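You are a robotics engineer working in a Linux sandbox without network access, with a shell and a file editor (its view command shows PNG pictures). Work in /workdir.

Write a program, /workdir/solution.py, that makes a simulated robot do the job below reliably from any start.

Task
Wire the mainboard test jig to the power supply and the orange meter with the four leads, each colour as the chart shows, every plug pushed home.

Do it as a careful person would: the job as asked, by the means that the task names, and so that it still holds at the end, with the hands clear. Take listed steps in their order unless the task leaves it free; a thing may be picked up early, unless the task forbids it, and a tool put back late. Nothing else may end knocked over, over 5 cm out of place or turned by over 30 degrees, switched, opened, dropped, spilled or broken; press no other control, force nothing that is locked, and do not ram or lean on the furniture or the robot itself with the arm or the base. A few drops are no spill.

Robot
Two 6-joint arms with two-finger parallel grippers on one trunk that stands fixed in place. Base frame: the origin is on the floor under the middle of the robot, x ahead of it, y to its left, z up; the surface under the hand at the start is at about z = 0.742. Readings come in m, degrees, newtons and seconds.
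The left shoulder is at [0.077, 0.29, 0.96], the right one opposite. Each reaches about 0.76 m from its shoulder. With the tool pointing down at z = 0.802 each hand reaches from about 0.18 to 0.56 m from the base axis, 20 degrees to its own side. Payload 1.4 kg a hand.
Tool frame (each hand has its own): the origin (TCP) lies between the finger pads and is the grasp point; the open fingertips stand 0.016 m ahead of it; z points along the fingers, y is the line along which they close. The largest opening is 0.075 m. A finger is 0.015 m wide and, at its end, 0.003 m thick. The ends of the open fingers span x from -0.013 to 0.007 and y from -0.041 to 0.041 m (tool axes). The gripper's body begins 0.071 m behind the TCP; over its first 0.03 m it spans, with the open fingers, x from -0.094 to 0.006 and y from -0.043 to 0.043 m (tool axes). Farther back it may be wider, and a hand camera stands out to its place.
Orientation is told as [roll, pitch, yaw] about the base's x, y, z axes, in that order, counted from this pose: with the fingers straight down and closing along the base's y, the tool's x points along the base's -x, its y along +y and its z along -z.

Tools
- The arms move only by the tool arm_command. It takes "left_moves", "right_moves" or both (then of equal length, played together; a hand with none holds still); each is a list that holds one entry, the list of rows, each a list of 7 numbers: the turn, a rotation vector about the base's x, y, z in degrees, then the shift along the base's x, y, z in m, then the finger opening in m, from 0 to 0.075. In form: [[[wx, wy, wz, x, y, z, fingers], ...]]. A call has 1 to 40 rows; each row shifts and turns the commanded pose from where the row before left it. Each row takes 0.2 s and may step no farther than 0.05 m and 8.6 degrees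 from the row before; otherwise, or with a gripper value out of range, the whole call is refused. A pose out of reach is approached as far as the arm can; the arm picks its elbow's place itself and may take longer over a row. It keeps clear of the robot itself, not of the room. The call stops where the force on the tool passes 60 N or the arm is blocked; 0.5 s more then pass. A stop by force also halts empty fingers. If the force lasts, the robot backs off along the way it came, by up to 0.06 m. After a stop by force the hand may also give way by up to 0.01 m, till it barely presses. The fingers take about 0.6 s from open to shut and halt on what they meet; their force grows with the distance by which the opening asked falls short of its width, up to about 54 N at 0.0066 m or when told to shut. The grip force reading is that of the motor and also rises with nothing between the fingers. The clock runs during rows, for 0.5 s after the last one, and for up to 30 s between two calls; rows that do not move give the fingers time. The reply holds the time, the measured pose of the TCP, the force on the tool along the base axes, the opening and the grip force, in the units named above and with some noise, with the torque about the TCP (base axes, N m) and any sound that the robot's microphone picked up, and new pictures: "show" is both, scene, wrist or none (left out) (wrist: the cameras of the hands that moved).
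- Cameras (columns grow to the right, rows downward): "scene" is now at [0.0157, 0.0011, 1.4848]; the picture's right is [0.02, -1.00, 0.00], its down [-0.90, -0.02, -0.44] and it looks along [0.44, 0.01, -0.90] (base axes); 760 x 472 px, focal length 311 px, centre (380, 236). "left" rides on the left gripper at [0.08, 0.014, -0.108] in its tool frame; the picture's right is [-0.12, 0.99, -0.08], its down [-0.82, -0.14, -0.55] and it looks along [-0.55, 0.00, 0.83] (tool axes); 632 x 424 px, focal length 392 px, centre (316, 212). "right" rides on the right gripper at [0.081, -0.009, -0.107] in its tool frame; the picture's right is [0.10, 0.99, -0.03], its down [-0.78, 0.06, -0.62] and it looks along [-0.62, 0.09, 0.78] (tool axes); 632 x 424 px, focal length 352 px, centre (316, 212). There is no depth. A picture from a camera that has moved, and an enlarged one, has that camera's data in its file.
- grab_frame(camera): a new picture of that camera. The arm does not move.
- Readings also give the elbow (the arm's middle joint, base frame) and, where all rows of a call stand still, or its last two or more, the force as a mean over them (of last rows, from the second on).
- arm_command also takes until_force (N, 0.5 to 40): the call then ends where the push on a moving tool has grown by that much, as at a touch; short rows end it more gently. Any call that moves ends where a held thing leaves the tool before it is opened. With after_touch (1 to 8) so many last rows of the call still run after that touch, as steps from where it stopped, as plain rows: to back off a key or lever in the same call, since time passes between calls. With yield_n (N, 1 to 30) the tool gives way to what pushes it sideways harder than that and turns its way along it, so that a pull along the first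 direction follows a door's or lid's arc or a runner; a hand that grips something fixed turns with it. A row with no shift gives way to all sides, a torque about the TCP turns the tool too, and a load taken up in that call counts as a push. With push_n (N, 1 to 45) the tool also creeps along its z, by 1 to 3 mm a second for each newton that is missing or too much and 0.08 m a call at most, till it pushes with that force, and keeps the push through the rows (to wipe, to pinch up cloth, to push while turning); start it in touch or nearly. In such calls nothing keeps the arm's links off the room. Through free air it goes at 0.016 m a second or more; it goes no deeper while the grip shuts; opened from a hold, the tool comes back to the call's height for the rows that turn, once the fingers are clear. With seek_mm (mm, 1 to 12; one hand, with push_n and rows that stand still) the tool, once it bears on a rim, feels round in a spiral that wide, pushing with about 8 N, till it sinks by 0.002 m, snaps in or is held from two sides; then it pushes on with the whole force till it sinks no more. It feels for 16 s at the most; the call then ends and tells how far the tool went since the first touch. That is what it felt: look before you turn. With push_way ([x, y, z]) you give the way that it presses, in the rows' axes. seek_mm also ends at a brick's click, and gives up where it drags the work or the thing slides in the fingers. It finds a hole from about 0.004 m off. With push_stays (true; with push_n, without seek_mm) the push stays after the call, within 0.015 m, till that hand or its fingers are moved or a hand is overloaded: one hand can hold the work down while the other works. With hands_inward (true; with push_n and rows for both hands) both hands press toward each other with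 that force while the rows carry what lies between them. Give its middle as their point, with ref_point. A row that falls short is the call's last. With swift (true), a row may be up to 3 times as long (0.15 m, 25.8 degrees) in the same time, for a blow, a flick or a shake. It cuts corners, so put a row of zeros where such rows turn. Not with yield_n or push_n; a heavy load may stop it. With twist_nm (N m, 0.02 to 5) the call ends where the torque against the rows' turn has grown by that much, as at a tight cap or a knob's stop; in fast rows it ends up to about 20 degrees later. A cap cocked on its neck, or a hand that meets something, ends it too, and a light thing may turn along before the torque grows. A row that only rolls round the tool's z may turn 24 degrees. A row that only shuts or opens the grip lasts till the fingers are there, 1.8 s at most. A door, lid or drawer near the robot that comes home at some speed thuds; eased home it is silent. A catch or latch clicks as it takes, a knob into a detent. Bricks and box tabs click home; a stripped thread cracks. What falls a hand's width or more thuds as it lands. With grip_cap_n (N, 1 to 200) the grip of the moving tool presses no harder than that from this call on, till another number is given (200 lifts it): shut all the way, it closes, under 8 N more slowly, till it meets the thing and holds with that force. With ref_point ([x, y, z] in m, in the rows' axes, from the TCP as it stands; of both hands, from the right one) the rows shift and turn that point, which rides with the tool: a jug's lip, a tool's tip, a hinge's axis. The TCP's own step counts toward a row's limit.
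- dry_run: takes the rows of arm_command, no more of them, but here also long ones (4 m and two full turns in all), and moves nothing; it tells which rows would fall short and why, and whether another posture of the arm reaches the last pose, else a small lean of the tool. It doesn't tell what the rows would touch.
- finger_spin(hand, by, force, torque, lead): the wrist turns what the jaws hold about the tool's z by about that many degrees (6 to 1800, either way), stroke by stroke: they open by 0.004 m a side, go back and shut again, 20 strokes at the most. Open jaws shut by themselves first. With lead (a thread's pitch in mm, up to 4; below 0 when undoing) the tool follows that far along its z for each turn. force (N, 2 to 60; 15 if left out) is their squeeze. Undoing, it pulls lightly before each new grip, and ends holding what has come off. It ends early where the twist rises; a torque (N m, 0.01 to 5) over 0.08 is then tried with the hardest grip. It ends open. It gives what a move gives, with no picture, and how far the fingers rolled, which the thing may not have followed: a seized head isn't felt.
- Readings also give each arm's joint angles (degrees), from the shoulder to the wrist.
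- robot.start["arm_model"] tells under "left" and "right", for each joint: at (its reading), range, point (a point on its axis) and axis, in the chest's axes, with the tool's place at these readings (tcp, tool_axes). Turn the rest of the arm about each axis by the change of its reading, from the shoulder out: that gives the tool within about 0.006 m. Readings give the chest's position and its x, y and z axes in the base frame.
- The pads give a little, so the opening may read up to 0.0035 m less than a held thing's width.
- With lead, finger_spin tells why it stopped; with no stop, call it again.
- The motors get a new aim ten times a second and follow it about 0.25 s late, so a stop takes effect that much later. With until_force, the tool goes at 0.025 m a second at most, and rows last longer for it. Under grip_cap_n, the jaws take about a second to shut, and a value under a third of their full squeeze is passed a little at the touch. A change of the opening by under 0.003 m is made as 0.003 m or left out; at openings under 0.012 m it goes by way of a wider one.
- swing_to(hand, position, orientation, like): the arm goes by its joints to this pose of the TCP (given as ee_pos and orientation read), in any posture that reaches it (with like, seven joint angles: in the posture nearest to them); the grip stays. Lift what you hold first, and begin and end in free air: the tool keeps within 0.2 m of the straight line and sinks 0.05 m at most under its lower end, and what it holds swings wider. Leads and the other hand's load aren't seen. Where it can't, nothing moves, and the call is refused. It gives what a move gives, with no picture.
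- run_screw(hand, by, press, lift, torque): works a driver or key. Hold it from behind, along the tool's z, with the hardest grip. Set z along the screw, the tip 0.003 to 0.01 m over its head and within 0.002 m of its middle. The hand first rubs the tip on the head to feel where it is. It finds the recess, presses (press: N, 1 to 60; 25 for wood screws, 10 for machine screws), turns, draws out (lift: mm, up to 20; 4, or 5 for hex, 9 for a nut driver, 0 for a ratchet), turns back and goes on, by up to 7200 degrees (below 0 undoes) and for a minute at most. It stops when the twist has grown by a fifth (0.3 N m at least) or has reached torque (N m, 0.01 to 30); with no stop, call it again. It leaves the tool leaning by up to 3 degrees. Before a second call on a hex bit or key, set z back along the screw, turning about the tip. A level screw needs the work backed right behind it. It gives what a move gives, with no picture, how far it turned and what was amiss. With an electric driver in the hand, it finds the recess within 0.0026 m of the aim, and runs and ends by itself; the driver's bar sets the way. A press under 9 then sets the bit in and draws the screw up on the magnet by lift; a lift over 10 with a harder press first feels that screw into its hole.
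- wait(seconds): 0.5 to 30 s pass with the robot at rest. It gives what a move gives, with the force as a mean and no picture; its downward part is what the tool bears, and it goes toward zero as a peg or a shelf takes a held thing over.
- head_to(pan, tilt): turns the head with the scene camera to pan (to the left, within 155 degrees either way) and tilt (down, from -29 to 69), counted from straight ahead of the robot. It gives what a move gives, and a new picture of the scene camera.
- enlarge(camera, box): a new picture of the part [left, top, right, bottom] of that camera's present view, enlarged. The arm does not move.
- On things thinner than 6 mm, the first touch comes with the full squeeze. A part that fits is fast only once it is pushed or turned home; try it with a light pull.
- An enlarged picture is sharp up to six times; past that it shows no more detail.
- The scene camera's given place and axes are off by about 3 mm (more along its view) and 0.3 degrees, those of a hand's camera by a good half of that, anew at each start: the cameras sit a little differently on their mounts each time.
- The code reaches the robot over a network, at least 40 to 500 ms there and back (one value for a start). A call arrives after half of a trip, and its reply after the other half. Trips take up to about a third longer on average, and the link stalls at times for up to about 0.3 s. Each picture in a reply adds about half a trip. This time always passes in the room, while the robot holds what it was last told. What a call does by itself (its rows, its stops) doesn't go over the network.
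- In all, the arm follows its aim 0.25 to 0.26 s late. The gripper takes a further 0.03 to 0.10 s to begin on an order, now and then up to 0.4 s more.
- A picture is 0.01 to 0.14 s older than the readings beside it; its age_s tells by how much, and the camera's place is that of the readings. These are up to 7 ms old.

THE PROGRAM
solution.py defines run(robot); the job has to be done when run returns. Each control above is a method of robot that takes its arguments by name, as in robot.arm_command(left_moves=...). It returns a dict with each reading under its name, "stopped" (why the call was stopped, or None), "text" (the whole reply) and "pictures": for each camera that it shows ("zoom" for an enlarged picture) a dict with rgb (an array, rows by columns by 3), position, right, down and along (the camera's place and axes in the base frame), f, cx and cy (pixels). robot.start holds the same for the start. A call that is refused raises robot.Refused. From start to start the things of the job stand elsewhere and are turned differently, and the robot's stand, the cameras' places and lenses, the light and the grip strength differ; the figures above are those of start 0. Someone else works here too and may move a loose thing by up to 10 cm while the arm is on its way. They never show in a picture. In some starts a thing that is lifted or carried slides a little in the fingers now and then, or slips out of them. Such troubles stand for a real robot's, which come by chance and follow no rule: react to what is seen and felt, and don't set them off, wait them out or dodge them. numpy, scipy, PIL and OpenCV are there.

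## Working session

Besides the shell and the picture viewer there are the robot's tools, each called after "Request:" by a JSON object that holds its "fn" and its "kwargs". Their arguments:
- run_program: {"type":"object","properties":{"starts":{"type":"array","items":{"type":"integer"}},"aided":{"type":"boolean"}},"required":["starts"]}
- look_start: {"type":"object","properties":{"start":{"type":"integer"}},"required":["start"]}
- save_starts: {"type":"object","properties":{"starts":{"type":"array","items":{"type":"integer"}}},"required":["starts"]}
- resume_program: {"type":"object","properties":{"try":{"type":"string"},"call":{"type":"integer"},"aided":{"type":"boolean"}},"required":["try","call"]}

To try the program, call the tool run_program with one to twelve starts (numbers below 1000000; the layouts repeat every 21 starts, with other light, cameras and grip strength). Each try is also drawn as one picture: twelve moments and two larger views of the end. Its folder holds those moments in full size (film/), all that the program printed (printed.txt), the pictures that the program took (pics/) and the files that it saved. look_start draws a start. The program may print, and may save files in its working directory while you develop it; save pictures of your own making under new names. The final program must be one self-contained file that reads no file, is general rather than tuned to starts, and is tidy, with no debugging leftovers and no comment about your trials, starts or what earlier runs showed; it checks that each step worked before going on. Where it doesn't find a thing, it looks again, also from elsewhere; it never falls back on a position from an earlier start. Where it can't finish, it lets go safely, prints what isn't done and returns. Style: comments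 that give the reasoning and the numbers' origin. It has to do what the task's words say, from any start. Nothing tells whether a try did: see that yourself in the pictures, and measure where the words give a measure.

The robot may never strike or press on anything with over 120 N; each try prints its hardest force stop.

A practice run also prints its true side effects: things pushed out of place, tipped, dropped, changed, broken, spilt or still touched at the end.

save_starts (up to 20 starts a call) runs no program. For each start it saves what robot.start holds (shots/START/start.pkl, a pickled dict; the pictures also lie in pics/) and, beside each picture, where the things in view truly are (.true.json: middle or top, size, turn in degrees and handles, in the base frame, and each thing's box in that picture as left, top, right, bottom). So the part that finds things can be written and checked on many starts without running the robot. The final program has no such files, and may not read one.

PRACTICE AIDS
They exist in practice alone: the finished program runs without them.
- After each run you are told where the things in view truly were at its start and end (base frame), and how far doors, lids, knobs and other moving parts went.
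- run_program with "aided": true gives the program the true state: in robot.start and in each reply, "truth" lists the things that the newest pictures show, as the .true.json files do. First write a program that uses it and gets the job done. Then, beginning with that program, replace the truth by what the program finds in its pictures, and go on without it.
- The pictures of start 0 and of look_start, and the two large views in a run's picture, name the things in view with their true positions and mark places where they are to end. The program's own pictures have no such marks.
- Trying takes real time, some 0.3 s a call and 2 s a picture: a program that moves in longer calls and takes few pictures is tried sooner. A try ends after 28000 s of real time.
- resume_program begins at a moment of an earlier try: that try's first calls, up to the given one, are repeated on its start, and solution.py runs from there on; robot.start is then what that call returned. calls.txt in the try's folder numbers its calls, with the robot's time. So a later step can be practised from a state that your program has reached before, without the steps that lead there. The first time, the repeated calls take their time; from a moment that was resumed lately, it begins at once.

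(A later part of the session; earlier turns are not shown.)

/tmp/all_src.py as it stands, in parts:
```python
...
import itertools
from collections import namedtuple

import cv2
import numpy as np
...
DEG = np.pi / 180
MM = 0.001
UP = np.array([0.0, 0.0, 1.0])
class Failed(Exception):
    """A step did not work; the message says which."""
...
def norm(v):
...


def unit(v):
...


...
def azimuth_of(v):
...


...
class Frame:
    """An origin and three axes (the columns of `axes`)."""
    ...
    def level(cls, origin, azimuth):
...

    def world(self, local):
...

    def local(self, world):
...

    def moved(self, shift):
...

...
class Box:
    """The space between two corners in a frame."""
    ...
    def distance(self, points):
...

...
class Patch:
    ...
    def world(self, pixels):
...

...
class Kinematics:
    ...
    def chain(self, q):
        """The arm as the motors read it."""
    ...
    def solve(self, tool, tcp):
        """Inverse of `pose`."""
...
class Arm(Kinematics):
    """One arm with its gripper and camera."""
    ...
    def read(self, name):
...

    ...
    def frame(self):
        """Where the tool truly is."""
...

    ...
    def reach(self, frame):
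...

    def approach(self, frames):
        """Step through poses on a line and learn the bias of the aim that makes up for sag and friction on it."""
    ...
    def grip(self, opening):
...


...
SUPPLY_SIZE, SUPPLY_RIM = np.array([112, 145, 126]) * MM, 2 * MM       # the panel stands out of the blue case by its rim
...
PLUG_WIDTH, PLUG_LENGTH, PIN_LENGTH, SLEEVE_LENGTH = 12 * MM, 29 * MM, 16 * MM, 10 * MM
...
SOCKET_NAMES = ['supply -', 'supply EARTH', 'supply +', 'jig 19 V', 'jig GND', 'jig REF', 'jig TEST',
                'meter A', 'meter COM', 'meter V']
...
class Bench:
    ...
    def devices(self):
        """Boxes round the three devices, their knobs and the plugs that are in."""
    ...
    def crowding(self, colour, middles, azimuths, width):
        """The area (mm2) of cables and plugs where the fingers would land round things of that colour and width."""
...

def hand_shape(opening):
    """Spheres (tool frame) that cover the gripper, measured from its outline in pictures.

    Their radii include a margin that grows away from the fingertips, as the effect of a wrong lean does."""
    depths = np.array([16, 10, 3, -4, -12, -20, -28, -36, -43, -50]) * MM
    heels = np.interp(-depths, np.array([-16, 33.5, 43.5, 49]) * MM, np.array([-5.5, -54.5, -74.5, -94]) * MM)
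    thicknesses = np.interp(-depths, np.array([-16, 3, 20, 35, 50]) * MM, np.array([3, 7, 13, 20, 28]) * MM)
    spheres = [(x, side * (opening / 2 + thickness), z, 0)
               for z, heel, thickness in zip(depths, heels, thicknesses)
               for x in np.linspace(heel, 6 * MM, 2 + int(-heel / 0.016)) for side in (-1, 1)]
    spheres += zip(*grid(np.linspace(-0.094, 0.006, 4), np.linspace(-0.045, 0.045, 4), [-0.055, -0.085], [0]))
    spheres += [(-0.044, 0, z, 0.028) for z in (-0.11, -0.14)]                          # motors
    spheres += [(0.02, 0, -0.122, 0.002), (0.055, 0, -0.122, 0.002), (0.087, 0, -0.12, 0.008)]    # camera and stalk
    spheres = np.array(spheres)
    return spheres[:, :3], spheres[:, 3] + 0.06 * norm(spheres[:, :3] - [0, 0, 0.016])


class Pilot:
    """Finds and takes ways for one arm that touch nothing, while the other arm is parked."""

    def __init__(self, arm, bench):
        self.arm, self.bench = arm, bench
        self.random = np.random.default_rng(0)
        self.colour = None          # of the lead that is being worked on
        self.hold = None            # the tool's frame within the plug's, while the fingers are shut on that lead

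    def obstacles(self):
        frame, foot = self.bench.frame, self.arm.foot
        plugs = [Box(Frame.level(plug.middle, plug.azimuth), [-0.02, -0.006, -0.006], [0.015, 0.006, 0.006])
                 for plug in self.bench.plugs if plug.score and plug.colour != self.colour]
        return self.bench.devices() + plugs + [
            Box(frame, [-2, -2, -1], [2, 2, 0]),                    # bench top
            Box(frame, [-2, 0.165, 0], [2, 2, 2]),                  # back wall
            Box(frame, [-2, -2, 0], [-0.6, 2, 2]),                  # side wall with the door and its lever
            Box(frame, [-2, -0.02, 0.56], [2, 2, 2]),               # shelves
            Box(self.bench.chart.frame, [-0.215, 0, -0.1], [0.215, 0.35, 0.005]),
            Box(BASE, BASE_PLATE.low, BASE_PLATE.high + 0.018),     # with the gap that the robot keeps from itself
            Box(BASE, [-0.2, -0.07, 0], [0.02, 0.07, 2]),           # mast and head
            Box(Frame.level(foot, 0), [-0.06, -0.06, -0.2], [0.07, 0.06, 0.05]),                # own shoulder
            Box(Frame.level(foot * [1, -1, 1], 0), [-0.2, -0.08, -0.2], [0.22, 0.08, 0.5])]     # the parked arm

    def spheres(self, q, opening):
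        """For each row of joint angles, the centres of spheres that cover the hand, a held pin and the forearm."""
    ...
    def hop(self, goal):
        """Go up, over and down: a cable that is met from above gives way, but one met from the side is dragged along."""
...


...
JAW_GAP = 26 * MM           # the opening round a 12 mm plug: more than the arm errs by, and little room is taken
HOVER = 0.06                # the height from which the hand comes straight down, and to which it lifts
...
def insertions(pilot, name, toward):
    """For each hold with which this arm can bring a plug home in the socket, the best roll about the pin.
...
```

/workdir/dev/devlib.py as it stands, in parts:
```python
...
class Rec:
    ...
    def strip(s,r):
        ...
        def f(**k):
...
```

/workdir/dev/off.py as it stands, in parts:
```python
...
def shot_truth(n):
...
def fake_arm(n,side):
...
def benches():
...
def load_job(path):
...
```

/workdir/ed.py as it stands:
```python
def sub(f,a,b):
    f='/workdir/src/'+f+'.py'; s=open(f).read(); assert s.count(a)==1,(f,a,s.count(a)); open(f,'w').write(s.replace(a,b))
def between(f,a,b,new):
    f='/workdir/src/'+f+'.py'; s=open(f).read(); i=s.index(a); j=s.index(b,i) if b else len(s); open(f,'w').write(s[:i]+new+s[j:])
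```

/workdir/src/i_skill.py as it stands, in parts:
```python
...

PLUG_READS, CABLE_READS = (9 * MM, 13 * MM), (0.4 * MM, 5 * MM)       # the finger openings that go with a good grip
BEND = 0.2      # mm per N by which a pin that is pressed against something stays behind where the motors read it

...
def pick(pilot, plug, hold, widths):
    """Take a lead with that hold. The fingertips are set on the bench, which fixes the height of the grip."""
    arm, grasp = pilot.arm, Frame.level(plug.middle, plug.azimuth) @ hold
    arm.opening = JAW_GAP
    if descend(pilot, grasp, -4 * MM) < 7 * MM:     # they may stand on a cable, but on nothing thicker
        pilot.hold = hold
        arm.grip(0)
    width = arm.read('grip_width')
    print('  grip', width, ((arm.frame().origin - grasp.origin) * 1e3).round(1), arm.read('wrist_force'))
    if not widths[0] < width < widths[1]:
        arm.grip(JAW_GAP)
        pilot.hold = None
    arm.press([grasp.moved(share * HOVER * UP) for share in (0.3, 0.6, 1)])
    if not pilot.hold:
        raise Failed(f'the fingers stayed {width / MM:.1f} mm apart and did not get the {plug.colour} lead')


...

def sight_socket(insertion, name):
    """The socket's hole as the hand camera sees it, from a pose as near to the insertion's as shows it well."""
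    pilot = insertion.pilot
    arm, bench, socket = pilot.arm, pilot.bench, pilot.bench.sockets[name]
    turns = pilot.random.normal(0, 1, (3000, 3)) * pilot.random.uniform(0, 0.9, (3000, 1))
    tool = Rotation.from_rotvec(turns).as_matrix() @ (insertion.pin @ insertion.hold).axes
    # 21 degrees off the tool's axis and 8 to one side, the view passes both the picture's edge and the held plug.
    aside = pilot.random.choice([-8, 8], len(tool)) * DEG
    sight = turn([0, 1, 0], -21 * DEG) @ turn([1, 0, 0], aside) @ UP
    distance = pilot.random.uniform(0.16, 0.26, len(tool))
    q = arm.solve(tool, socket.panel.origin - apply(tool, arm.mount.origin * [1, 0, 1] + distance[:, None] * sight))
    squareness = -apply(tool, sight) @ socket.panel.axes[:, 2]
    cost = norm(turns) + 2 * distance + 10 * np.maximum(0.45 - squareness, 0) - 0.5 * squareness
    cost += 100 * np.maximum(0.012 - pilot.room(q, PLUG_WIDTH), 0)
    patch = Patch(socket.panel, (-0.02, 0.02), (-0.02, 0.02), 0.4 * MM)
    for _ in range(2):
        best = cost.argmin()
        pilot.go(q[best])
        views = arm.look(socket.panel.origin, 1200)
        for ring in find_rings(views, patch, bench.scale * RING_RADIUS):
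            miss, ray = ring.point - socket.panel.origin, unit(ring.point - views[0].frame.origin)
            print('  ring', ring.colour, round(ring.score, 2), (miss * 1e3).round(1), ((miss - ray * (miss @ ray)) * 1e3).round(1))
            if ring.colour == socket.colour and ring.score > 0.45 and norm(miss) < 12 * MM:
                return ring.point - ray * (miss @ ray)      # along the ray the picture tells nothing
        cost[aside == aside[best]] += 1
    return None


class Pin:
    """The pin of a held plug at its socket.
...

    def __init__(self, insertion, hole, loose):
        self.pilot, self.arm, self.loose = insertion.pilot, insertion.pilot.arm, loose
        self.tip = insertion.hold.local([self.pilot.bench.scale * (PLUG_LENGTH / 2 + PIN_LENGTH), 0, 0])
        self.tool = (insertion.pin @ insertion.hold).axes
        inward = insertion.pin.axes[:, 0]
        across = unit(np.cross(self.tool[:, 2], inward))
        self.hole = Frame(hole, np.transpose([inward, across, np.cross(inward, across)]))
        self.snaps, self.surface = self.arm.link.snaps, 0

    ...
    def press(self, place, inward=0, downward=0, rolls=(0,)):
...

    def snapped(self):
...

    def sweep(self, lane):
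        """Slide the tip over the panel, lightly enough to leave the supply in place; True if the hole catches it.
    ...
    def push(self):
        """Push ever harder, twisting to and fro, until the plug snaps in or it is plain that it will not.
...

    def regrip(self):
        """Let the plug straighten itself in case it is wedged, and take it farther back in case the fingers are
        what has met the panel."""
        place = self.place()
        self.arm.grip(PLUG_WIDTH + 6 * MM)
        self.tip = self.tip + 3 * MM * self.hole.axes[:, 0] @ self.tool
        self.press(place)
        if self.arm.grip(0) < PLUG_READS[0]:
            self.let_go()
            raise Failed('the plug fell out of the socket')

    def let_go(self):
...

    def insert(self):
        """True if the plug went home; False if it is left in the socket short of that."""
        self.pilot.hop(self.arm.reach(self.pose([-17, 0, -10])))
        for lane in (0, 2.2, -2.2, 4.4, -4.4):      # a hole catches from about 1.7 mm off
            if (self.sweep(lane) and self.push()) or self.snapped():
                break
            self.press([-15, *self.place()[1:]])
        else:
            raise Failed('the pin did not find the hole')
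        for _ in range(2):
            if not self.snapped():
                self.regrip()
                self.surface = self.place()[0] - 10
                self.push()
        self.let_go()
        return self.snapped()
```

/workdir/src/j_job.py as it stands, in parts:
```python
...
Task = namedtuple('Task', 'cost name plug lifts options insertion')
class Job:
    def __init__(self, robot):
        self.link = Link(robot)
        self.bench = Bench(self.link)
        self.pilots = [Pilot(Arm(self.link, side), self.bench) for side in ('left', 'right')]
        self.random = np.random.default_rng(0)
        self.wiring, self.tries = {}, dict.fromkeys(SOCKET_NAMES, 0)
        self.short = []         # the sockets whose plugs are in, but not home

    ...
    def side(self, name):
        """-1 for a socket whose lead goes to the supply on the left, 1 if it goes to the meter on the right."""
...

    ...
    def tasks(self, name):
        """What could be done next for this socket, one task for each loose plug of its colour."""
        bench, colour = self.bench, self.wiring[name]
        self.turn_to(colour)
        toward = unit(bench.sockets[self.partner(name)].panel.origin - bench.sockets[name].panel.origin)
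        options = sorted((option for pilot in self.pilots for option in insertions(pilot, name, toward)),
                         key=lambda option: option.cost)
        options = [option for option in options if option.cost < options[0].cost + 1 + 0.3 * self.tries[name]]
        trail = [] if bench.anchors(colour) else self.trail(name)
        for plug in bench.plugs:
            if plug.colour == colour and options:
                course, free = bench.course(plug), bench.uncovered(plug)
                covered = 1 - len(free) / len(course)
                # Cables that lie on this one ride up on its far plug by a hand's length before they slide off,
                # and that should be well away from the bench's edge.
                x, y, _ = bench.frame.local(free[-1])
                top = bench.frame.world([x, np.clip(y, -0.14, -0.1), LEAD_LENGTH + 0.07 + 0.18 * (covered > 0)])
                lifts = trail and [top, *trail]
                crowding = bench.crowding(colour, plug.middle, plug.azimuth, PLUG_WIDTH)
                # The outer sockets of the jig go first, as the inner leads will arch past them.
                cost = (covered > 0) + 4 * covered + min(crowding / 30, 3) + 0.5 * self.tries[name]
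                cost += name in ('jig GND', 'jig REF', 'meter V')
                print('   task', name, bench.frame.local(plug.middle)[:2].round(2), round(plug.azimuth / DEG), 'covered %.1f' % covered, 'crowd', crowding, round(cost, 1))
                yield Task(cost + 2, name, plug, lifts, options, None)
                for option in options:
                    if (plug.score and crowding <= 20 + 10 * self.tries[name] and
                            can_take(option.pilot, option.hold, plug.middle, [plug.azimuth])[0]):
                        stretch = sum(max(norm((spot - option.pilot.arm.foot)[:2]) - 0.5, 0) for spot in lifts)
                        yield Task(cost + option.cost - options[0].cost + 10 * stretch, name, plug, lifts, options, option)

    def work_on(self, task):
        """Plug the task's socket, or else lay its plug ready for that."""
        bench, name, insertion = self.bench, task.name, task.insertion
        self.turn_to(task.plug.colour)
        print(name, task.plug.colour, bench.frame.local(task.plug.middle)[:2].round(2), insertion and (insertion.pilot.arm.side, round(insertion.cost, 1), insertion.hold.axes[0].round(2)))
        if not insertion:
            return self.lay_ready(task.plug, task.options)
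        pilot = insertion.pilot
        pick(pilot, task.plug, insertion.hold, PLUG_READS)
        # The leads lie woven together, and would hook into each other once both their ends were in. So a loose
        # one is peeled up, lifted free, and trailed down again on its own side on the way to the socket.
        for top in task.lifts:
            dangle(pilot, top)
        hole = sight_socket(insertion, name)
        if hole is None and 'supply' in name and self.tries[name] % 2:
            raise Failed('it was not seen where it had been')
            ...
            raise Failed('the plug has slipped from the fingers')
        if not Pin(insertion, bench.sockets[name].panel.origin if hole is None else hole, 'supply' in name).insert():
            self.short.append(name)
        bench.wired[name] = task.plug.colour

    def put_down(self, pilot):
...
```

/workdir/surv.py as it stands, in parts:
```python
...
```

```bash
cd /workdir; python3 ins.py runs/035_start5; ls runs/035_start5
```

```text
== runs/035_start5
supply + red [-0.32 -0.19] None
  stage left 0.82 0 [-0.3165 -0.187  -0.3604 -0.1498] 106 76
   g10.5 <s5@383> supply + red [-0.36 -0.14] ('left', 0.1, ([-0.64,  0.  ,  0.77]))
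   g10.3 r0.88[-0.2 -4.7 -0.9]      |t -4 -1 1 2 5 7 7 8 8 |s(-1) 8.2 8.0 7.9 8.2 8.7 9.8 10.3 |p(-0.0,-1.1) 11 11 12 13 16 17 18 18 18 18 18 17
  [435] heard None stopped stopped in row 2 (left hand): the force on the tool passed its limit at 62 N (the readings are from after the stop); the commanded pose is now the measured one
supply +: the left arm was stopped: stopped in row 2 (left hand): the force on the tool passed its limit at 62 N (the readings are from after the stop); the commanded pose is now the measured one.
 <s6@458> supply + red [-0.2  -0.09] ('left', 0.1, ([-0.64,  0.  ,  0.77]))
   g10.3 r0.62[ 0.4 -3. -1.3]      |t -5 -2 1 2 4 4 4 |s(0) 4.1 4.1 4.0 3.7 4.5 6.3 6.4 |p(0.2,-1.2) 7 8 8 10 12 13 14 16 19 |uF20/20 16
 <s7@516> supply - black [-0.25 -0.14] ('left', 0.2, ([-0.64,  0.  ,  0.77]))
   g10.3 r0.86[ 0.7 -2.6 -1.3]      |t -3 -1 1 3 4 4 4 |s(1) 4.2 4.0 4.1 4.3 4.7 5.6 6.3 7.3 |p(-1.1,-0.6) 7 7 7 8 9 11 13 16 20 25 25 21 |uF13/26 19 |t -15 -4 -2 0 1 4 6 8 10 12 -17
supply -: the pin met no panel.
 <s8@604> supply - black [-0.23 -0.1 ] ('left', 0.2, ([-0.64,  0.  ,  0.77]))
   g14.6supply -: the fingers stayed 14.6 mm apart and did not get the black lead.
 <s9@629> supply - black [-0.24 -0.09] ('left', 0.2, ([-0.64,  0.  ,  0.77]))
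   g14.6supply -: the fingers stayed 14.6 mm apart and did not get the black lead.
 <s10@654> supply - black [-0.24 -0.09] ('left', 0.2, ([-0.64,  0.  ,  0.77]))
   g14.6supply -: the fingers stayed 14.6 mm apart and did not get the black lead.
 <s11@679> OPEN ['supply -']
calls.txt
film
film.png
log.pkl
pics
printed.txt
s10.pkl
s11.pkl
s5.pkl
s6.pkl
s7.pkl
s8.pkl
s9.pkl
solution.py
```

```bash
cd /workdir && grep -n "press" runs/035_start5/printed.txt | awk '$0 !~ /\] (0|2.5) 0 \[/' | cut -c1-110; python3 surv.py runs/035_start5 5,6,7,8,9,11 0.6
```

```text
31:    press [10.3 -0.  -1.1] 4 4.0 [10.7 -1.4 -1.3] [-3. -1. -1.]
32:    press [10.7 -1.4 -1.3] 6 6.0 [11.4 -2.5 -1. ] [-7. -1. -6.]
33:    press [11.4 -2.5 -1. ] 8 8.0 [12.  -2.8 -0.8] [-6. -0. -4.]
34:    press [12.  -2.8 -0.8] 10 10.0 [12.8 -3.2 -0.3] [-14.   0. -13.]
35:    press [12.8 -3.2 -0.3] 12 12.0 [15.5 -3.1 -0.7] [-5.  1. -5.]
36:    press [15.5 -3.1 -0.7] 14 14.0 [16.7 -3.8  0. ] [-16.   1. -16.]
37:    press [16.7 -3.8  0. ] 16 16.0 [17.5 -4.   0.5] [-15.   1. -15.]
38:    press [17.5 -4.   0.5] 18 18.0 [18.2 -4.3  1.1] [-21.   1. -20.]
39:    press [18.2 -4.3  1.1] 20 20.0 [18.2 -4.6  2.6] [-21.   1. -25.]
40:    press [18.2 -4.6  2.6] 22 22.0 [18.4 -5.   3.5] [-26.   1. -31.]
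41:    press [18.4 -5.   3.5] 24 24.0 [17.8 -5.8  5.2] [-28.   1. -32.]
42:    press [17.8 -5.8  5.2] 26 26.0 [16.9 -6.7  7.6] [-32.   2. -37.]
67:    press [ 6.4  0.2 -1.2] 4 4.0 [ 7.  -1.3 -1.1] [-8. -1. -7.]
68:    press [ 7.  -1.3 -1.1] 6 6.0 [ 7.6 -2.  -1. ] [-10.  -1.  -9.]
69:    press [ 7.6 -2.  -1. ] 8 8.0 [ 8.5 -2.5 -1. ] [-11.  -0. -10.]
70:    press [ 8.5 -2.5 -1. ] 10 10.0 [10.4 -2.7 -1.1] [-2.  1. -3.]
71:    press [10.4 -2.7 -1.1] 12 12.0 [12.3 -2.9 -1. ] [-8.  1. -7.]
72:    press [12.3 -2.9 -1. ] 14 14.0 [13.3 -3.1 -0.4] [-13.   0. -15.]
73:    press [13.3 -3.1 -0.4] 16 16.0 [13.9 -3.8  0.1] [-18.   1. -19.]
74:    press [13.9 -3.8  0.1] 18 18.0 [16.3 -3.6  0.2] [-13.   2. -15.]
76:    press [16.3 -3.6  0.2] 20 20.0 [18.6 -4.1  0.7] [-20.   1. -24.]
77:    press [14.6 -3.3 -3.2] 1.5 0 [15.5 -2.  -3. ] [ 4. -1.  8.]
99:    press [ 7.3 -1.1 -0.6] 4 4.0 [ 7.   0.2 -0.9] [-4. -1. -3.]
100:    press [ 7.   0.2 -0.9] 6 6.0 [ 6.9  1.  -0.6] [-4. -2. -4.]
101:    press [ 6.9  1.  -0.6] 8 8.0 [ 7.   1.5 -0.6] [-6. -4. -5.]
102:    press [ 7.   1.5 -0.6] 10 10.0 [ 7.6  1.2 -0.1] [-8. -4. -6.]
103:    press [ 7.6  1.2 -0.1] 12 12.0 [9.1 1.6 0. ] [-9. -4. -8.]
104:    press [9.1 1.6 0. ] 14 14.0 [11.   2.3 -0.1] [-7. -3. -7.]
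105:    press [11.   2.3 -0.1] 16 16.0 [13.1  2.4  0.3] [-10.  -4. -10.]
106:    press [13.1  2.4  0.3] 18 18.0 [16.5  3.5  0.1] [ -9.  -5. -10.]
107:    press [16.5  3.5  0.1] 20 20.0 [20.5  4.2  0.2] [-11.  -5. -13.]
108:    press [20.5  4.2  0.2] 22 22.0 [24.9  5.1  0.3] [-12.  -5. -13.]
109:    press [24.9  5.1  0.3] 24 30.0 [25.3  6.6  5.3] [-14.  -7. -19.]
110:    press [25.3  6.6  5.3] 26 40.6 [20.9  7.4 15.4] [-13. -10. -28.]
111:    press [15.7  5.7  7.5] 1.5 0 [19.2  5.6  3.7] [0. 0. 4.]
```

View /workdir/view/a.png

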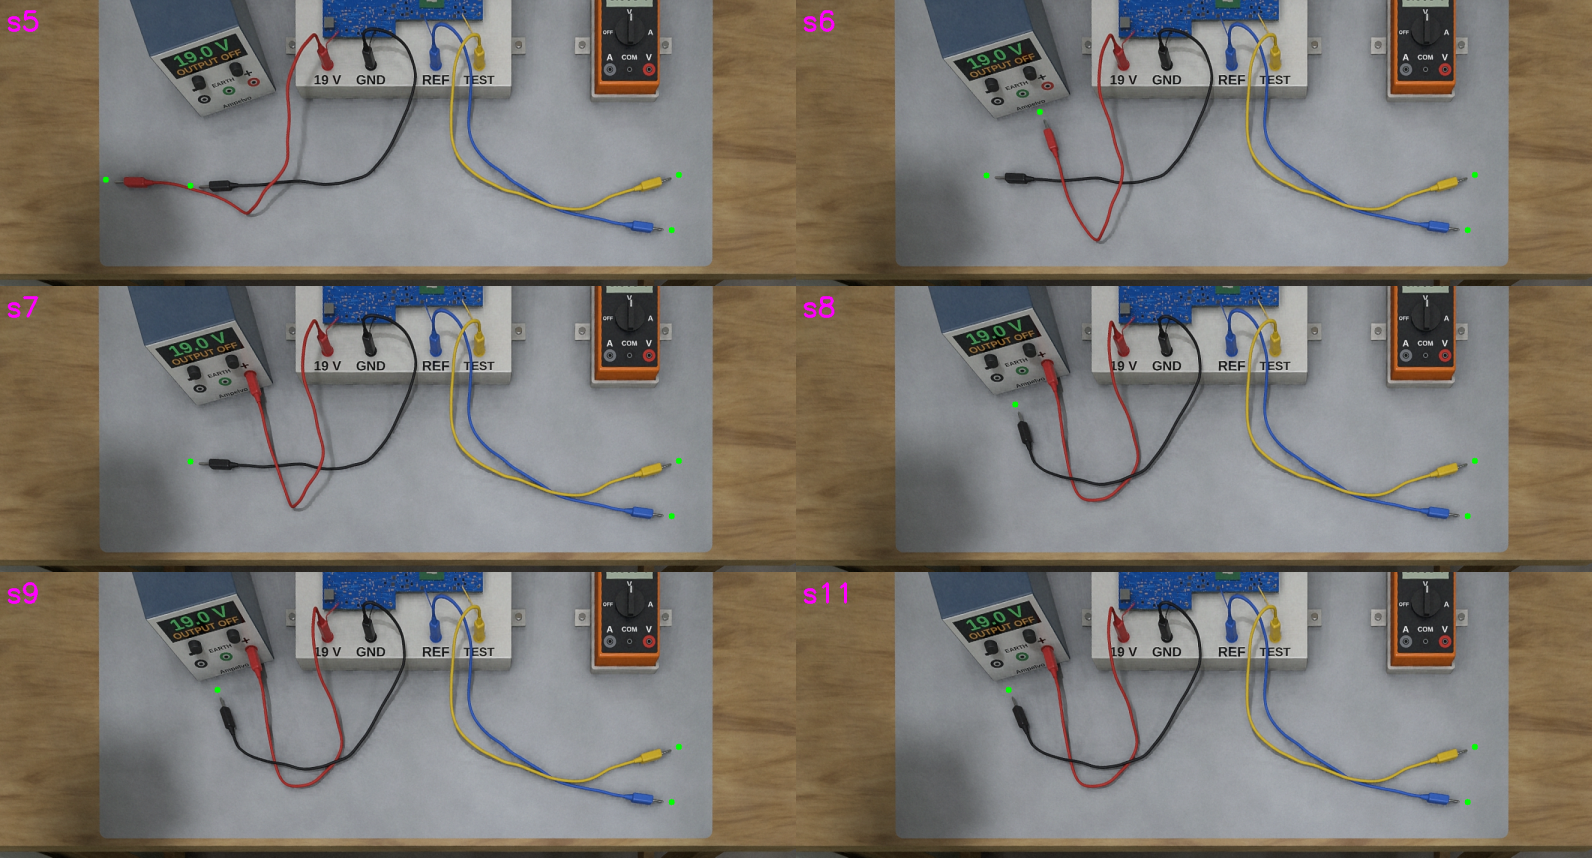

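```bash
cd /workdir && for r in runs/029_start3 runs/030_start* runs/031_start0; do echo == $r; W=420 python3 ins.py $r | grep -A1 "supply" | grep "|p" | sed 's/.*\(r0\.[0-9]*\)/\1/' | sed 's/|t[^|]*|s([^)]*)\( [-0-9.]*\)[^|]*/ S\1 /g' ; done; sed -n '/def push/,/return/p' old/src_030/i_skill.py; ls shots
```

```text
== runs/029_start3
== runs/030_start0
== runs/030_start1
== runs/030_start4
== runs/030_start6
r0.89[-0.7 1.6 -2.8]       S 2.0 |p(-0.3,-0.3) 9 12 16 18 |uF10/11 17
== runs/030_start8
== runs/031_start0
    def push(self):
        """Push ever harder, twisting to and fro, until the plug snaps in or it is plain that it will not."""
        place, weight = self.place(), 0.8 * self.loose
        mouth = place[1:]
        for force in range(5, 36, 2):
            place = self.press([place[0], *mouth], force, weight * (force - 3), (3, 6, 6, 0, -6, -6, 0))
            depth = place[0] - self.surface - 0.25 * force
            if self.snapped() or (force > 14 and depth < 3) or depth > 30:
                break
            if depth > 17:
                weight *= 1.2
        return self.press([place[0] - 0.15 * force, *mouth], 1.5)[0] - self.surface
0
1
10
2
3
4
5
6
7
8
9
```

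```bash
cd /workdir && cat > /tmp/l.py <<'E'
exec(open('/workdir/dev/off.py').read())
for n in range(21):
    try: T=shot_truth(n)
    except Exception as e: print(n,'none'); continue
    s=[t for t in T if 'supply' in t['name']]
    if not s: print(n,'no supply'); continue
    s=s[0]
    if n==0: print(s)
    a=fake_arm(n,'right')
    c=np.array(s.get('centre')); az=s['turn']*DEG if 'turn' in s else s['yaw']*DEG
    F=Frame.level(c,az); B=Box(F,[-0.0725,-0.056,0.06],[0.0725,0.056,0.063])
    d=B.distance(a.foot*[1,1,0]+[0,0,c[2]+0.06])
    print(n,c,round(az/DEG),'dist %.3f'%d,'reach %.3f'%(a.shoulder+a.lengths.sum()+a.hand[2]+0.016), a.foot if n==0 else '',a.lengths if n==0 else '', a.hand if n==0 else '')
E
python3 /tmp/l.py
```

```text
{'name': 'small power supply', 'centre': [0.447, 0.247, 0.806], 'size': [0.113, 0.15, 0.126], 'yaw': -87.0, 'tilt': 0, 'foot_top_z': [0.743, 0.869], 'box': [253, 160, 315, 232]}
0 [0.447 0.247 0.806] -87 dist 0.578 reach 0.793 [ 0.0598 -0.2998  0.96  ] [0.264  0.2523 0.074 ] [ 0.044  -0.      0.1663]
1 [0.508 0.439 0.804] -102 dist 0.778 reach 0.793   
2 [0.513 0.42  0.796] -103 dist 0.764 reach 0.793   
3 [0.543 0.281 0.8  ] -132 dist 0.683 reach 0.793   
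4 [0.564 0.124 0.808] -73 dist 0.581 reach 0.793   
5 [0.536 0.316 0.806] -73 dist 0.691 reach 0.793   
6 [0.502 0.457 0.796] -105 dist 0.793 reach 0.793   
7 [0.628 0.147 0.808] -76 dist 0.643 reach 0.793   
8 [0.314 0.451 0.812] -43 dist 0.713 reach 0.792   
9 [0.592 0.193 0.8  ] -97 dist 0.634 reach 0.793   
10 [0.482 0.319 0.806] -27 dist 0.688 reach 0.792   
11 none
12 none
13 none
14 none
15 none
16 none
17 none
18 none
19 none
20 none
```

```bash
cd /workdir && cat > /tmp/l.py <<'E'
import re,glob
for R in sorted(glob.glob('/workdir/runs/02[5-9]*')+glob.glob('/workdir/runs/03[01]*')):
    cur=[];name=''
    for l in open(R+'/printed.txt'):
        if l.startswith('    press'):
            v=[float(x) for x in re.findall(r'-?\d+\.?\d*',l)]
            if len(v)<11: continue
            if v[3]==2.5 and not cur and v[2]<-9: surf=v[5]
            if v[4]>0: cur.append('%d/%d:%.0f(%d,%d,%d)'%(v[3],v[4],v[5]-surf,-v[8],-v[9],-v[10])); continue
        if 'heard snap' in l and cur: cur.append('SNAP>'); continue
        if cur: print(R[-10:],name,' '.join(cur)); cur=[]
        if l.startswith('supply'): name=l[:8]+l[l.find('('):].strip()[:60].replace('array','') if '(' in l else name
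E
python3 /tmp/l.py
```

```text
Traceback (most recent call last):
  File "/tmp/l.py", line 9, in <module>
    if v[4]>0: cur.append('%d/%d:%.0f(%d,%d,%d)'%(v[3],v[4],v[5]-surf,-v[8],-v[9],-v[10])); continue
                                                                 ^^^^
NameError: name 'surf' is not defined
```

```bash
cd /workdir && sed -i 's/if v\[3\]==2.5 and not cur and v\[2\]<-9: surf=v\[5\]/if v[3]==0 and v[0]>-14: surf=v[5]/' /tmp/l.py && python3 /tmp/l.py
```

```text
029_start3 supply -('left', 0.6, ([-0.64,  0.  ,  0.77]))] 5/1:6(5,2,0) 7/3:10(4,3,0) 9/4:11(11,3,6) 11/6:13(13,4,9) 13/8:15(14,4,9) SNAP> 15/9:17(18,4,13)
029_start3 supply +('left', 0.3, ([-0.64,  0.  ,  0.77]))] 5/1:5(1,4,0) 7/3:7(4,4,-1) 9/4:10(7,5,3) 11/6:12(7,5,5) 13/8:14(21,6,15) SNAP> 15/9:16(13,6,7)
030_start0 supply -('left', 1.7, ([-0.77,  0.  ,  0.64]))] 5/1:6(5,2,1) 7/3:9(3,2,-1) 9/4:12(8,0,2) 11/6:12(10,0,4) 13/8:14(17,0,10) 15/9:15(12,-4,7) SNAP> 17/11:36(1,2,-3)
030_start0 supply +('right', 0.3, ([-0.64,  0.  ,  0.77]))] 5/1:12(-2,3,-3) 7/3:23(1,2,-3) 9/5:35(-1,5,-2)
030_start0 supply +('right', 0.3, ([-0.64,  0.  ,  0.77]))] 5/1:6(2,2,0)
030_start0 supply +('right', 0.3, ([-0.64,  0.  ,  0.77]))] 5/1:7(-1,2,-3)
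030_start0 supply +('right', 0.2, ([-0.64,  0.  ,  0.77]))] 5/1:11(-1,1,-3) 7/3:11(2,2,-1) 9/4:11(2,2,-3) 11/6:20(-3,0,-3) 13/9:30(-3,3,0) 15/13:40(-1,6,5)
030_start0 supply +('right', 0.2, ([-0.64,  0.  ,  0.77]))] 5/1:8(-4,0,-2)
030_start0 supply +('right', 0.2, ([-0.64,  0.  ,  0.77]))] 5/1:8(-2,1,-1)
030_start0 supply +('left', 0.2, ([-0.64,  0.  ,  0.77]))] 5/1:7(7,1,2) 7/3:9(4,3,-1) 9/4:11(4,1,-3) 11/6:13(13,0,7) 13/8:14(19,2,10) 15/9:15(25,2,18) 17/11:16(25,2,18) SNAP> 19/12:18(31,1,23)
030_start1 supply -('left', 0.4, ([-0.64,  0.  ,  0.77]))] 5/1:6(4,2,1) 7/3:7(11,3,6) 9/4:7(13,4,6) 11/6:7(14,5,7) 13/8:8(13,6,7) 15/9:8(14,7,7) 17/11:9(14,7,8) 19/12:10(16,8,8) 21/14:11(19,7,9) 23/16:12(22,8,13) 25/17:13(18,7,10) SNAP> 27/19:15(19,8,10)
030_start1 supply +('left', 0.2, ([-0.64,  0.  ,  0.77]))] 5/1:6(2,0,-4) 7/3:8(2,1,-1) 9/4:9(3,0,0) 11/6:11(10,-1,4) 13/8:13(13,0,6) SNAP> 15/9:15(12,0,9)
030_start4 supply -('right', 0.3, ([-0.64,  0.  ,  0.77]))] 5/1:6(1,2,0) 7/3:10(2,3,0) 9/4:14(6,3,5) SNAP> 11/6:16(10,4,10)
030_start4 supply +('right', 0.2, ([-0.64,  0.  ,  0.77]))] 5/1:7(-4,2,-6) 7/3:10(4,3,1) 9/4:13(6,4,5) SNAP> 11/6:16(8,5,5)
030_start6 supply -('left', 0.5, ([-0.64,  0.  ,  0.77]))] 5/1:6(1,2,-4) 7/3:10(3,3,-1) 9/4:14(7,3,-1) SNAP> 11/6:17(5,4,0)
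030_start6 supply +('left', 0.3, ([-0.64,  0.  ,  0.77]))] 5/1:7(3,2,3) 7/3:10(5,3,4) 9/4:14(8,3,5) SNAP> 11/6:16(10,4,7)
```

```bash
cd /workdir && cat > /tmp/l.py <<'E'
exec(open('/workdir/dev/off.py').read())
if os.path.exists('/tmp/benches.pkl'): os.remove('/tmp/benches.pkl')
for n,b in enumerate(benches()):
    w,d,h=b.scale*SUPPLY_SIZE
    C=b.frame.local(b.supply.world([[-w/2,d,0],[w/2,d,0]])); v=b.supply.axes[:,1]@b.frame.axes
    print(n,C[:,:2].ravel(),v[:2],'to wall %.3f'%((0.17-C[:,1].max())/v[1]))
for R in ('030_start0','030_start1','030_start6','030_start4','029_start3','035_start5'):
    out=[]
    for f in sorted(glob.glob('/workdir/runs/'+R+'/s*.pkl'),key=lambda f:int(os.path.basename(f)[1:-4])):
        b=load_job(f).bench; w,d,h=b.scale*SUPPLY_SIZE
        C=b.frame.local(b.supply.world([[-w/2,d,0],[w/2,d,0]])); out.append('%.0f/%.0f'%(C[:,1].max()*1e3,azimuth_of(b.supply.axes[:,1]@b.frame.axes)/DEG))
    print(R,*out)
E
python3 /tmp/l.py
```

```text
0 [-0.3046  0.097  -0.1931  0.0956] [0.0123 0.9999] to wall 0.073
1 [-0.3255  0.1554 -0.2241  0.119 ] [0.3372 0.9414] to wall 0.016
2 [-0.3065  0.1346 -0.2014  0.0964] [0.3418 0.9398] to wall 0.038
3 [-0.292   0.1265 -0.2089  0.0566] [0.6435 0.7654] to wall 0.057
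4 [-0.3564  0.0791 -0.26    0.1275] [-0.4486  0.8937] to wall 0.048
5 [-0.3163  0.0746 -0.2163  0.1095] [-0.329   0.9443] to wall 0.064
6 [-0.2864  0.1572 -0.1854  0.1038] [0.467  0.8843] to wall 0.015
7 [-0.3373  0.1011 -0.2301  0.1445] [-0.3751  0.927 ] to wall 0.028
8 [-0.3696  0.0847 -0.2639  0.1163] [-0.2863  0.9581] to wall 0.056
9 [-0.3665  0.0909 -0.2617  0.105 ] [-0.1338  0.991 ] to wall 0.066
10 [-0.3961  0.0363 -0.3352  0.1323] [-0.8444  0.5357] to wall 0.070
030_start0 97/89 97/89 97/89 97/89 97/89 97/89 97/89 97/89 126/93 177/105 175/99 176/100 177/100 151/102 125/76 125/76 125/76 125/76 125/76 125/76 125/76
030_start1 155/70 155/70 155/71 145/99 145/99 145/99 145/99 145/99 145/99 145/99 145/99 145/99 145/99 145/99
030_start6 157/62 157/62 157/63 157/62 157/62 157/62 157/62 157/62 157/63
030_start4 128/116 128/116 128/116 128/116 128/116 128/116 128/116 128/116 128/116 128/116 128/116 128/116 128/116 128/116 128/116
029_start3 128/50 127/50 127/50 127/50 127/50 127/50 127/50 127/50 127/50 127/50 127/50 127/50
035_start5 109/108 106/107 103/106 117/106 117/106 117/106 117/106
```

```bash
cd /workdir && cat > /tmp/e.py <<'E'
import sys; sys.path.insert(0,'/workdir')
from ed import *
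sub('f_plan','''    """Finds and takes ways for one arm that touch nothing, while the other arm is parked."""

    def __init__(self, arm, bench):
        self.arm, self.bench = arm, bench
''','''    """Finds and takes ways for one arm that touch nothing."""

    def __init__(self, arm, other_arm, bench):
        self.arm, self.other_arm, self.bench = arm, other_arm, bench
''')
sub('f_plan','''class Pilot:''','''def bulk(arm):
    """Boxes round an arm as it stands, for the other arm to keep clear of."""
    joints, axes, tool, tcp = arm.chain(arm.q)
    boxes = [Box(Frame(tcp, tool), [-0.09, -0.04, -0.05], [0.01, 0.04, 0.016]),         # fingers
             Box(Frame(tcp, tool), [-0.1, -0.05, -0.18], [0.01, 0.05, -0.05]),          # gripper
             Box(Frame(tcp, tool), [0, -0.025, -0.135], [0.105, 0.025, -0.1])]          # camera
    for start, end, top in zip(joints[1:4], joints[2:5], (0.05, 0.05, 0.115)):      # a motor stands up on the wrist
        along = unit(end - start)
        link = Frame(start, np.transpose([along, axes[1], np.cross(along, axes[1])]))
        boxes.append(Box(link, [-0.05] * 3, [norm(end - start) + 0.05, 0.05, top]))
    return boxes


class Pilot:''')
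sub('f_plan','''        return self.bench.devices() + plugs + [''','''        return self.bench.devices() + plugs + bulk(self.other_arm) + [''')
sub('f_plan',''',                # own shoulder
            Box(Frame.level(foot * [1, -1, 1], 0), [-0.2, -0.08, -0.2], [0.22, 0.08, 0.5])]     # the parked arm''',''']        # own shoulder''')
sub('j_job','''        self.pilots = [Pilot(Arm(self.link, side), self.bench) for side in ('left', 'right')]
''','''        left, right = Arm(self.link, 'left'), Arm(self.link, 'right')
        self.pilots = [Pilot(left, right, self.bench), Pilot(right, left, self.bench)]
''')
sub('i_skill','''def sight_socket(''','''def over_supply(pilot):
    """A pose with the fingertips just over the supply's top, as near its middle as they get; None if out of reach."""
    arm, bench, random, count = pilot.arm, pilot.bench, pilot.random, 4000
    width, depth, height = bench.scale * SUPPLY_SIZE
    aside = random.uniform(-0.35, 0.35, (count, 3)) * [width, depth, 0]
    spots = bench.supply.world(aside + [0, depth / 2, height + 0.015])
    pitch, yaw, roll = random.uniform([100, -20, -110], [180, 20, 110], (count, 3)).T * DEG
    tool = arm.chain(np.c_[azimuth_of(spots - arm.foot), pitch, np.zeros((count, 2)), yaw, roll]).tool
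    q, above = (arm.solve(tool, spots - tool @ FINGERTIPS + rise * UP) for rise in (0, HOVER))
    room = np.minimum(pilot.room(q, JAW_GAP), pilot.room(above, JAW_GAP) - 0.03)
    best = np.argmin(30 * norm(aside) + tool[:, 2, 2] + np.abs(yaw) + 0.2 * np.abs(roll) + 9 * (room < 0))
    print('  steady', aside[best].round(3), room[best].round(3), np.degrees(q[best]).round())
    return Frame(spots[best] - tool[best] @ FINGERTIPS, tool[best]) if room[best] > 0 else None


@contextmanager
def holding_supply(pilot):
    """Press the supply down on the bench for the time being, as it slides more easily than a plug goes in.

    Tells whether the arm reaches it."""
    arm, pose = pilot.arm, over_supply(pilot)
    if not pose:
        yield False
        return
    pilot.hop(arm.reach(pose.moved(HOVER * UP)))
    arm.approach([pose.moved(share * HOVER * UP) for share in (0.6, 0.3, 0.1)])
    try:
        for force in (2, 8, 16, 24):
            arm.press([pose.moved(-0.012 * UP)], -force * UP, FINGERTIPS)
            print('  hold', force, ((arm.frame().origin - pose.origin) * 1e3).round(1), arm.read('wrist_force'))
        yield True
    finally:
        arm.press([pose.moved(share * HOVER * UP) for share in (0, 0.5, 1)])


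def sight_socket(''')
sub('a_geom','from collections import namedtuple\n','from collections import namedtuple\nfrom contextlib import contextmanager, nullcontext\n')
sub('f_plan','def hand_shape(','FINGERTIPS = 16 * MM * UP        # in the tool\'s frame\n\n\ndef hand_shape(')
sub('f_plan','norm(spheres[:, :3] - [0, 0, 0.016])','norm(spheres[:, :3] - FINGERTIPS)')
between('i_skill','    def push(self):','    def regrip','''    def push(self, loose):
        """Push ever harder, twisting to and fro, until the plug snaps in or it is plain that it will not.

        A loose device is also pressed down on the bench, though not so hard that the plug tilts in the fingers.
        True if the pin is in the hole."""
        mouth = place = self.place()
        down = -UP @ self.hole.axes
        for force in range(4, 37, 2):
            weight = loose * min(force, 11)
            place = self.press(place if loose else [place[0], *mouth[1:]], force, weight, (3, 6, 6, 0, -6, -6, 0))
            tip = place - BEND * ([force, 0, 0] + weight * down)
            depth, drop = tip[0] - self.surface, (tip - mouth)[1:] @ down[1:]
            missed = drop > 5 or (force > 14 and depth < 3)
            if self.snapped() or missed or depth > 1.5 * PIN_LENGTH:
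                break
        self.press(tip, 1.5)
        return not missed

''')
sub('i_skill','''    def __init__(self, insertion, hole, loose):
        self.pilot, self.arm, self.loose = insertion.pilot, insertion.pilot.arm, loose
''','''    def __init__(self, insertion, hole):
        self.pilot, self.arm = insertion.pilot, insertion.pilot.arm
''')
between('i_skill','    def insert(self):',None,'''    def line_up(self):
        self.pilot.hop(self.arm.reach(self.pose([-17, 0, -10])))

    def insert(self, loose):
        """True if the plug went home; False if it is left in the socket short of that."""
        for lane in (0, 2.2, -2.2, 4.4, -4.4):      # a hole catches from about 1.7 mm off
            if (self.sweep(lane) and self.push(loose)) or self.snapped():
                break
            self.press([-15, *self.place()[1:]])
        else:
            raise Failed('the pin did not find the hole')
        for _ in range(2):
            if not self.snapped():
                self.regrip()
                self.surface = self.place()[0] - 10
                self.push(loose)
        self.let_go()
        return self.snapped()

''')
s=open('/workdir/src/i_skill.py').read().replace("self.arm.grip(PLUG_WIDTH + 6 * MM)","self.arm.grip(self.arm.read('grip_width') + 8 * MM)"); open('/workdir/src/i_skill.py','w').write(s)
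sub('j_job','''        if not Pin(insertion, bench.sockets[name].panel.origin if hole is None else hole, 'supply' in name).insert():
            self.short.append(name)
        bench.wired[name] = task.plug.colour
''','''        pin = Pin(insertion, bench.sockets[name].panel.origin if hole is None else hole)
        pin.line_up()
        self.pilots.sort(key=lambda one: one is pilot)      # the helping hand is the first to clear away
        with holding_supply(self.pilots[0]) if 'supply' in name else nullcontext(True) as steady:
            if not pin.insert(loose=not steady):
                self.short.append(name)
            bench.wired[name] = task.plug.colour
''')
sub('i_skill','''PLUG_READS, CABLE_READS = (9 * MM, 13 * MM), (0.4 * MM, 5 * MM)       # the finger openings that go with a good grip
''','''# The finger openings that go with a good grip. A plug is square, and may be caught by its faces or by its edges.
PLUG_READS, CABLE_READS = (9 * MM, 15.5 * MM), (0.4 * MM, 5 * MM)
''')
sub('i_skill','''    if not widths[0] < width < widths[1]:
''','''    with_cable = width > 13 * MM and pilot.bench.crowding(plug.colour, plug.middle, plug.azimuth, PLUG_WIDTH) > 8
    if with_cable or not widths[0] < width < widths[1]:
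''')
sub('j_job','''                yield Task(cost + 2, name''','''                yield Task(cost + (-1 if self.tries[name] % 4 == 3 else 2), name''')
E
python3 /tmp/e.py
cat > t5.py <<'E'
exec(open('/workdir/dev/off.py').read())
for n,b in enumerate(benches()):
    A=[fake_arm(n,s) for s in ('left','right')]; P=[Pilot(A[0],A[1],b),Pilot(A[1],A[0],b)]; b.plugs=[]
    b.wired={k:b.wiring[k] for k in SOCKET_NAMES[3:7]}
    for name in ('supply -','supply +'):
        for a in A: a.fq=Arm.PARK; a.opening=JAW_GAP
        o=sorted([o for p in P for o in insertions(p,name,-b.frame.axes[:,0])],key=lambda o:o.cost)
        for x in [x for x in o if x.cost<o[0].cost+1][:3]:
            for a in A: a.fq=Arm.PARK
            x.pilot.arm.fq=x.pilot.arm.reach((x.pin@x.hold).moved(-0.03*x.pin.axes[:,0])); h=P[x.pilot is P[0]]
            print(n,name,x.pilot.arm.side[0],'AB'[int(x.hold.axes[0,0]<0)]+'%.0f'%np.degrees(np.arcsin(x.hold.axes[0,2])),'%.1f'%x.cost,end='')
            p=over_supply(h)
            if p:
                try: h.hop(h.arm.reach(p.moved(HOVER*UP)))
                except Failed as e: print(e)
E
python3 t5.py
```

```text
0 supply - r A17 1.9  steady [-0.005  0.004  0.   ] 0.01 [-10.  20.  85.  55.  -2.  21.]
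0 supply - r A11 2.1  steady [ 0.003 -0.006 -0.   ] 0.011 [-10.  18.  88.  53.  -2.   2.]
0 supply - r A23 2.2  steady [-0.005  0.002  0.   ] 0.01 [-13.  25.  79.  63.  -7.  23.]
0 supply + r A17 2.2  steady [ 0.002 -0.     0.   ] 0.011 [-7. 19. 87. 53.  6. 11.]
0 supply + r A11 2.3  steady [-0.003 -0.002  0.   ] 0.003 [ -7.  24.  79.  64.  -6. -24.]
0 supply + r A5 2.4  steady [-0.001  0.002  0.   ] 0.009 [-10.   9. 103.  35.  -2.  12.]
1 supply - l B50 0.3  steady [ 0.     0.004 -0.   ] -1.03 [57. 77. -0. 91. -4.  1.]
1 supply + l B50 0.2  steady [-0.001  0.006  0.   ] -1.03 [ 60.  77.  -0.  90.   5. -11.]
1 supply + l B40 0.5  steady [-0.    -0.004 -0.   ] -1.03 [59. 77. -0. 82.  2.  7.]
2 supply - l B50 0.3  steady [ 0.     0.005 -0.   ] -1.03 [56. 77. -0. 91. -4.  1.]
2 supply + l B50 0.3  steady [-0.001  0.006  0.   ] -1.03 [ 59.  77.  -0.  89.   6. -11.]
2 supply + l B40 0.5  steady [-0.    -0.005 -0.   ] -1.03 [58. 77. -0. 82.  2.  7.]
3 supply - l B50 0.4  steady [ 0.002 -0.004 -0.   ] 0.001 [ 51.  72.  34.  -8.  -2. -27.]
3 supply + l B50 0.3  steady [ 0.002 -0.012  0.   ] 0.0 [ 46.  75.  25.   2. -10.  32.]
3 supply + l B40 0.4  steady [-0.001  0.002 -0.   ] 0.0 [ 45.  76.  26.  -2. -12.  25.]
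4 supply - r B50 0.1  steady [ 0.002 -0.002  0.   ] 0.007 [-24.  43.  52.  61.   0.  60.]
4 supply - l B50 0.2  steady [-0.002 -0.006 -0.   ] 0.004 [ 42.  52.  48.  27.   2. -24.]
4 supply - l B40 0.4  steady [ 0.006 -0.001 -0.   ] 0.004 [36. 56. 37. 38. -6. 25.]
4 supply + r B50 0.2  steady [ 0.001 -0.002  0.   ] 0.007 [-22.  39.  60.  50.   1.  37.]
4 supply + l B50 0.4  steady [ 0.005  0.013 -0.   ] 0.001 [ 38.  58.  36.  41. -15. -68.]
4 supply + r B40 1.0  steady [ 0.001  0.006 -0.   ] 0.01 [-18.  46.  45.  61.   4.  -2.]
5 supply - l B50 0.2  steady [ 0.     0.004 -0.   ] -1.03 [51. 76. -0. 92. -4.  1.]
5 supply - r B50 0.5  steady [-0.005  0.004  0.   ] 0.01 [ 0. 40. 55. 66. -2. 22.]
5 supply - l B40 0.8  steady [ 0.014 -0.018 -0.   ] 0.001 [54. 75. 24.  4. 18. 37.]
5 supply + l B50 0.1  steady [-0.    -0.004 -0.   ] -1.03 [52. 75. -0. 84.  2.  7.]
5 supply + r B50 0.2  steady [-0.002 -0.002  0.   ] 0.005 [ 2. 44. 47. 73.  0.  0.]
5 supply + r B40 0.8  steady [-0.005  0.003 -0.   ] 0.011 [ 2. 40. 55. 64. -3.  1.]
6 supply - l B50 0.4  steady [ 0.     0.005 -0.   ] -1.03 [58. 78. -0. 90. -4.  1.]
6 supply - l B40 1.3  steady [-0.001  0.006  0.   ] -1.03 [ 60.  78.  -0.  89.   5. -11.]
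6 supply + l B50 0.3  steady [-0.    -0.005 -0.   ] -1.03 [59. 77. -0. 82.  2.  7.]
6 supply + l B40 0.6  steady [ 0.002 -0.     0.   ] -1.03 [59. 77. -0. 82.  5. 10.]
7 supply - r B50 0.2  steady [-0.005 -0.003 -0.   ] 0.0 [-16.  47.  47.  49.   2.  35.]
7 supply - l B50 0.2  steady [ 0.003 -0.006 -0.   ] 0.007 [39. 65. 32. 17.  4. -3.]
7 supply - l B40 0.4  steady [ 0.002  0.001 -0.   ] 0.0 [34. 66. 35. 11. -7. 38.]
7 supply + r B50 0.2  steady [-0.006 -0.008  0.   ] 0.008 [-12.  44.  53.  42.   8.  -1.]
7 supply + l B50 0.3  steady [-0.    -0.005 -0.   ] -1.03 [38. 74. -0. 85.  2.  7.]
8 supply + l A11 2.4  steady [ 0.     0.005 -0.   ] -1.03 [70. 76. -0. 92. -4.  1.]
8 supply + l A17 2.5  steady [-0.001  0.006  0.   ] -1.03 [ 73.  76.  -0.  91.   6. -11.]
8 supply + l A5 3.1  steady [-0.    -0.005 -0.   ] -1.03 [71. 75. -0. 84.  2.  7.]
9 supply - l B50 0.1  steady [ 0.004  0.005 -0.   ] 0.007 [ 37.  70.  28.  15. -22.  -5.]
9 supply - r B50 0.7  steady [ 0.002 -0.002  0.   ] 0.007 [-16.  46.  48.  62.   0.  60.]
9 supply - l B40 1.0  steady [-0.001 -0.002 -0.   ] 0.001 [39. 66. 37.  9. -8. 33.]
9 supply + l B50 0.0  steady [ 0.008  0.005 -0.   ] 0.0 [39. 65. 37. 10. -6. 14.]
9 supply + r B40 0.4  steady [ 0.001 -0.002  0.   ] 0.007 [-14.  42.  56.  50.   1.  37.]
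9 supply + r B50 0.4  steady [ 0.001  0.006 -0.   ] 0.01 [-10.  51.  39.  62.   4.  -2.]
10 supply - r B50 0.1  steady [-0.005  0.004  0.   ] 0.003 [ 1. 25. 77. 58. -2. 22.]
10 supply - l B40 0.7  steady [-0.003 -0.001  0.   ] 0.003 [ 50.  73.  28.  -0. -21.   8.]
10 supply - r B40 0.8  steady [ 0.003 -0.007 -0.   ] 0.003 [ 1. 25. 77. 57. -2.  3.]
10 supply + r B50 0.1  steady [-0.    -0.005 -0.   ] 0.005 [ 2. 25. 78. 56.  2.  7.]
10 supply + l B50 0.9  steady [-0.002 -0.002 -0.   ] -1.03 [55. 75. -0. 95. -0.  6.]
```

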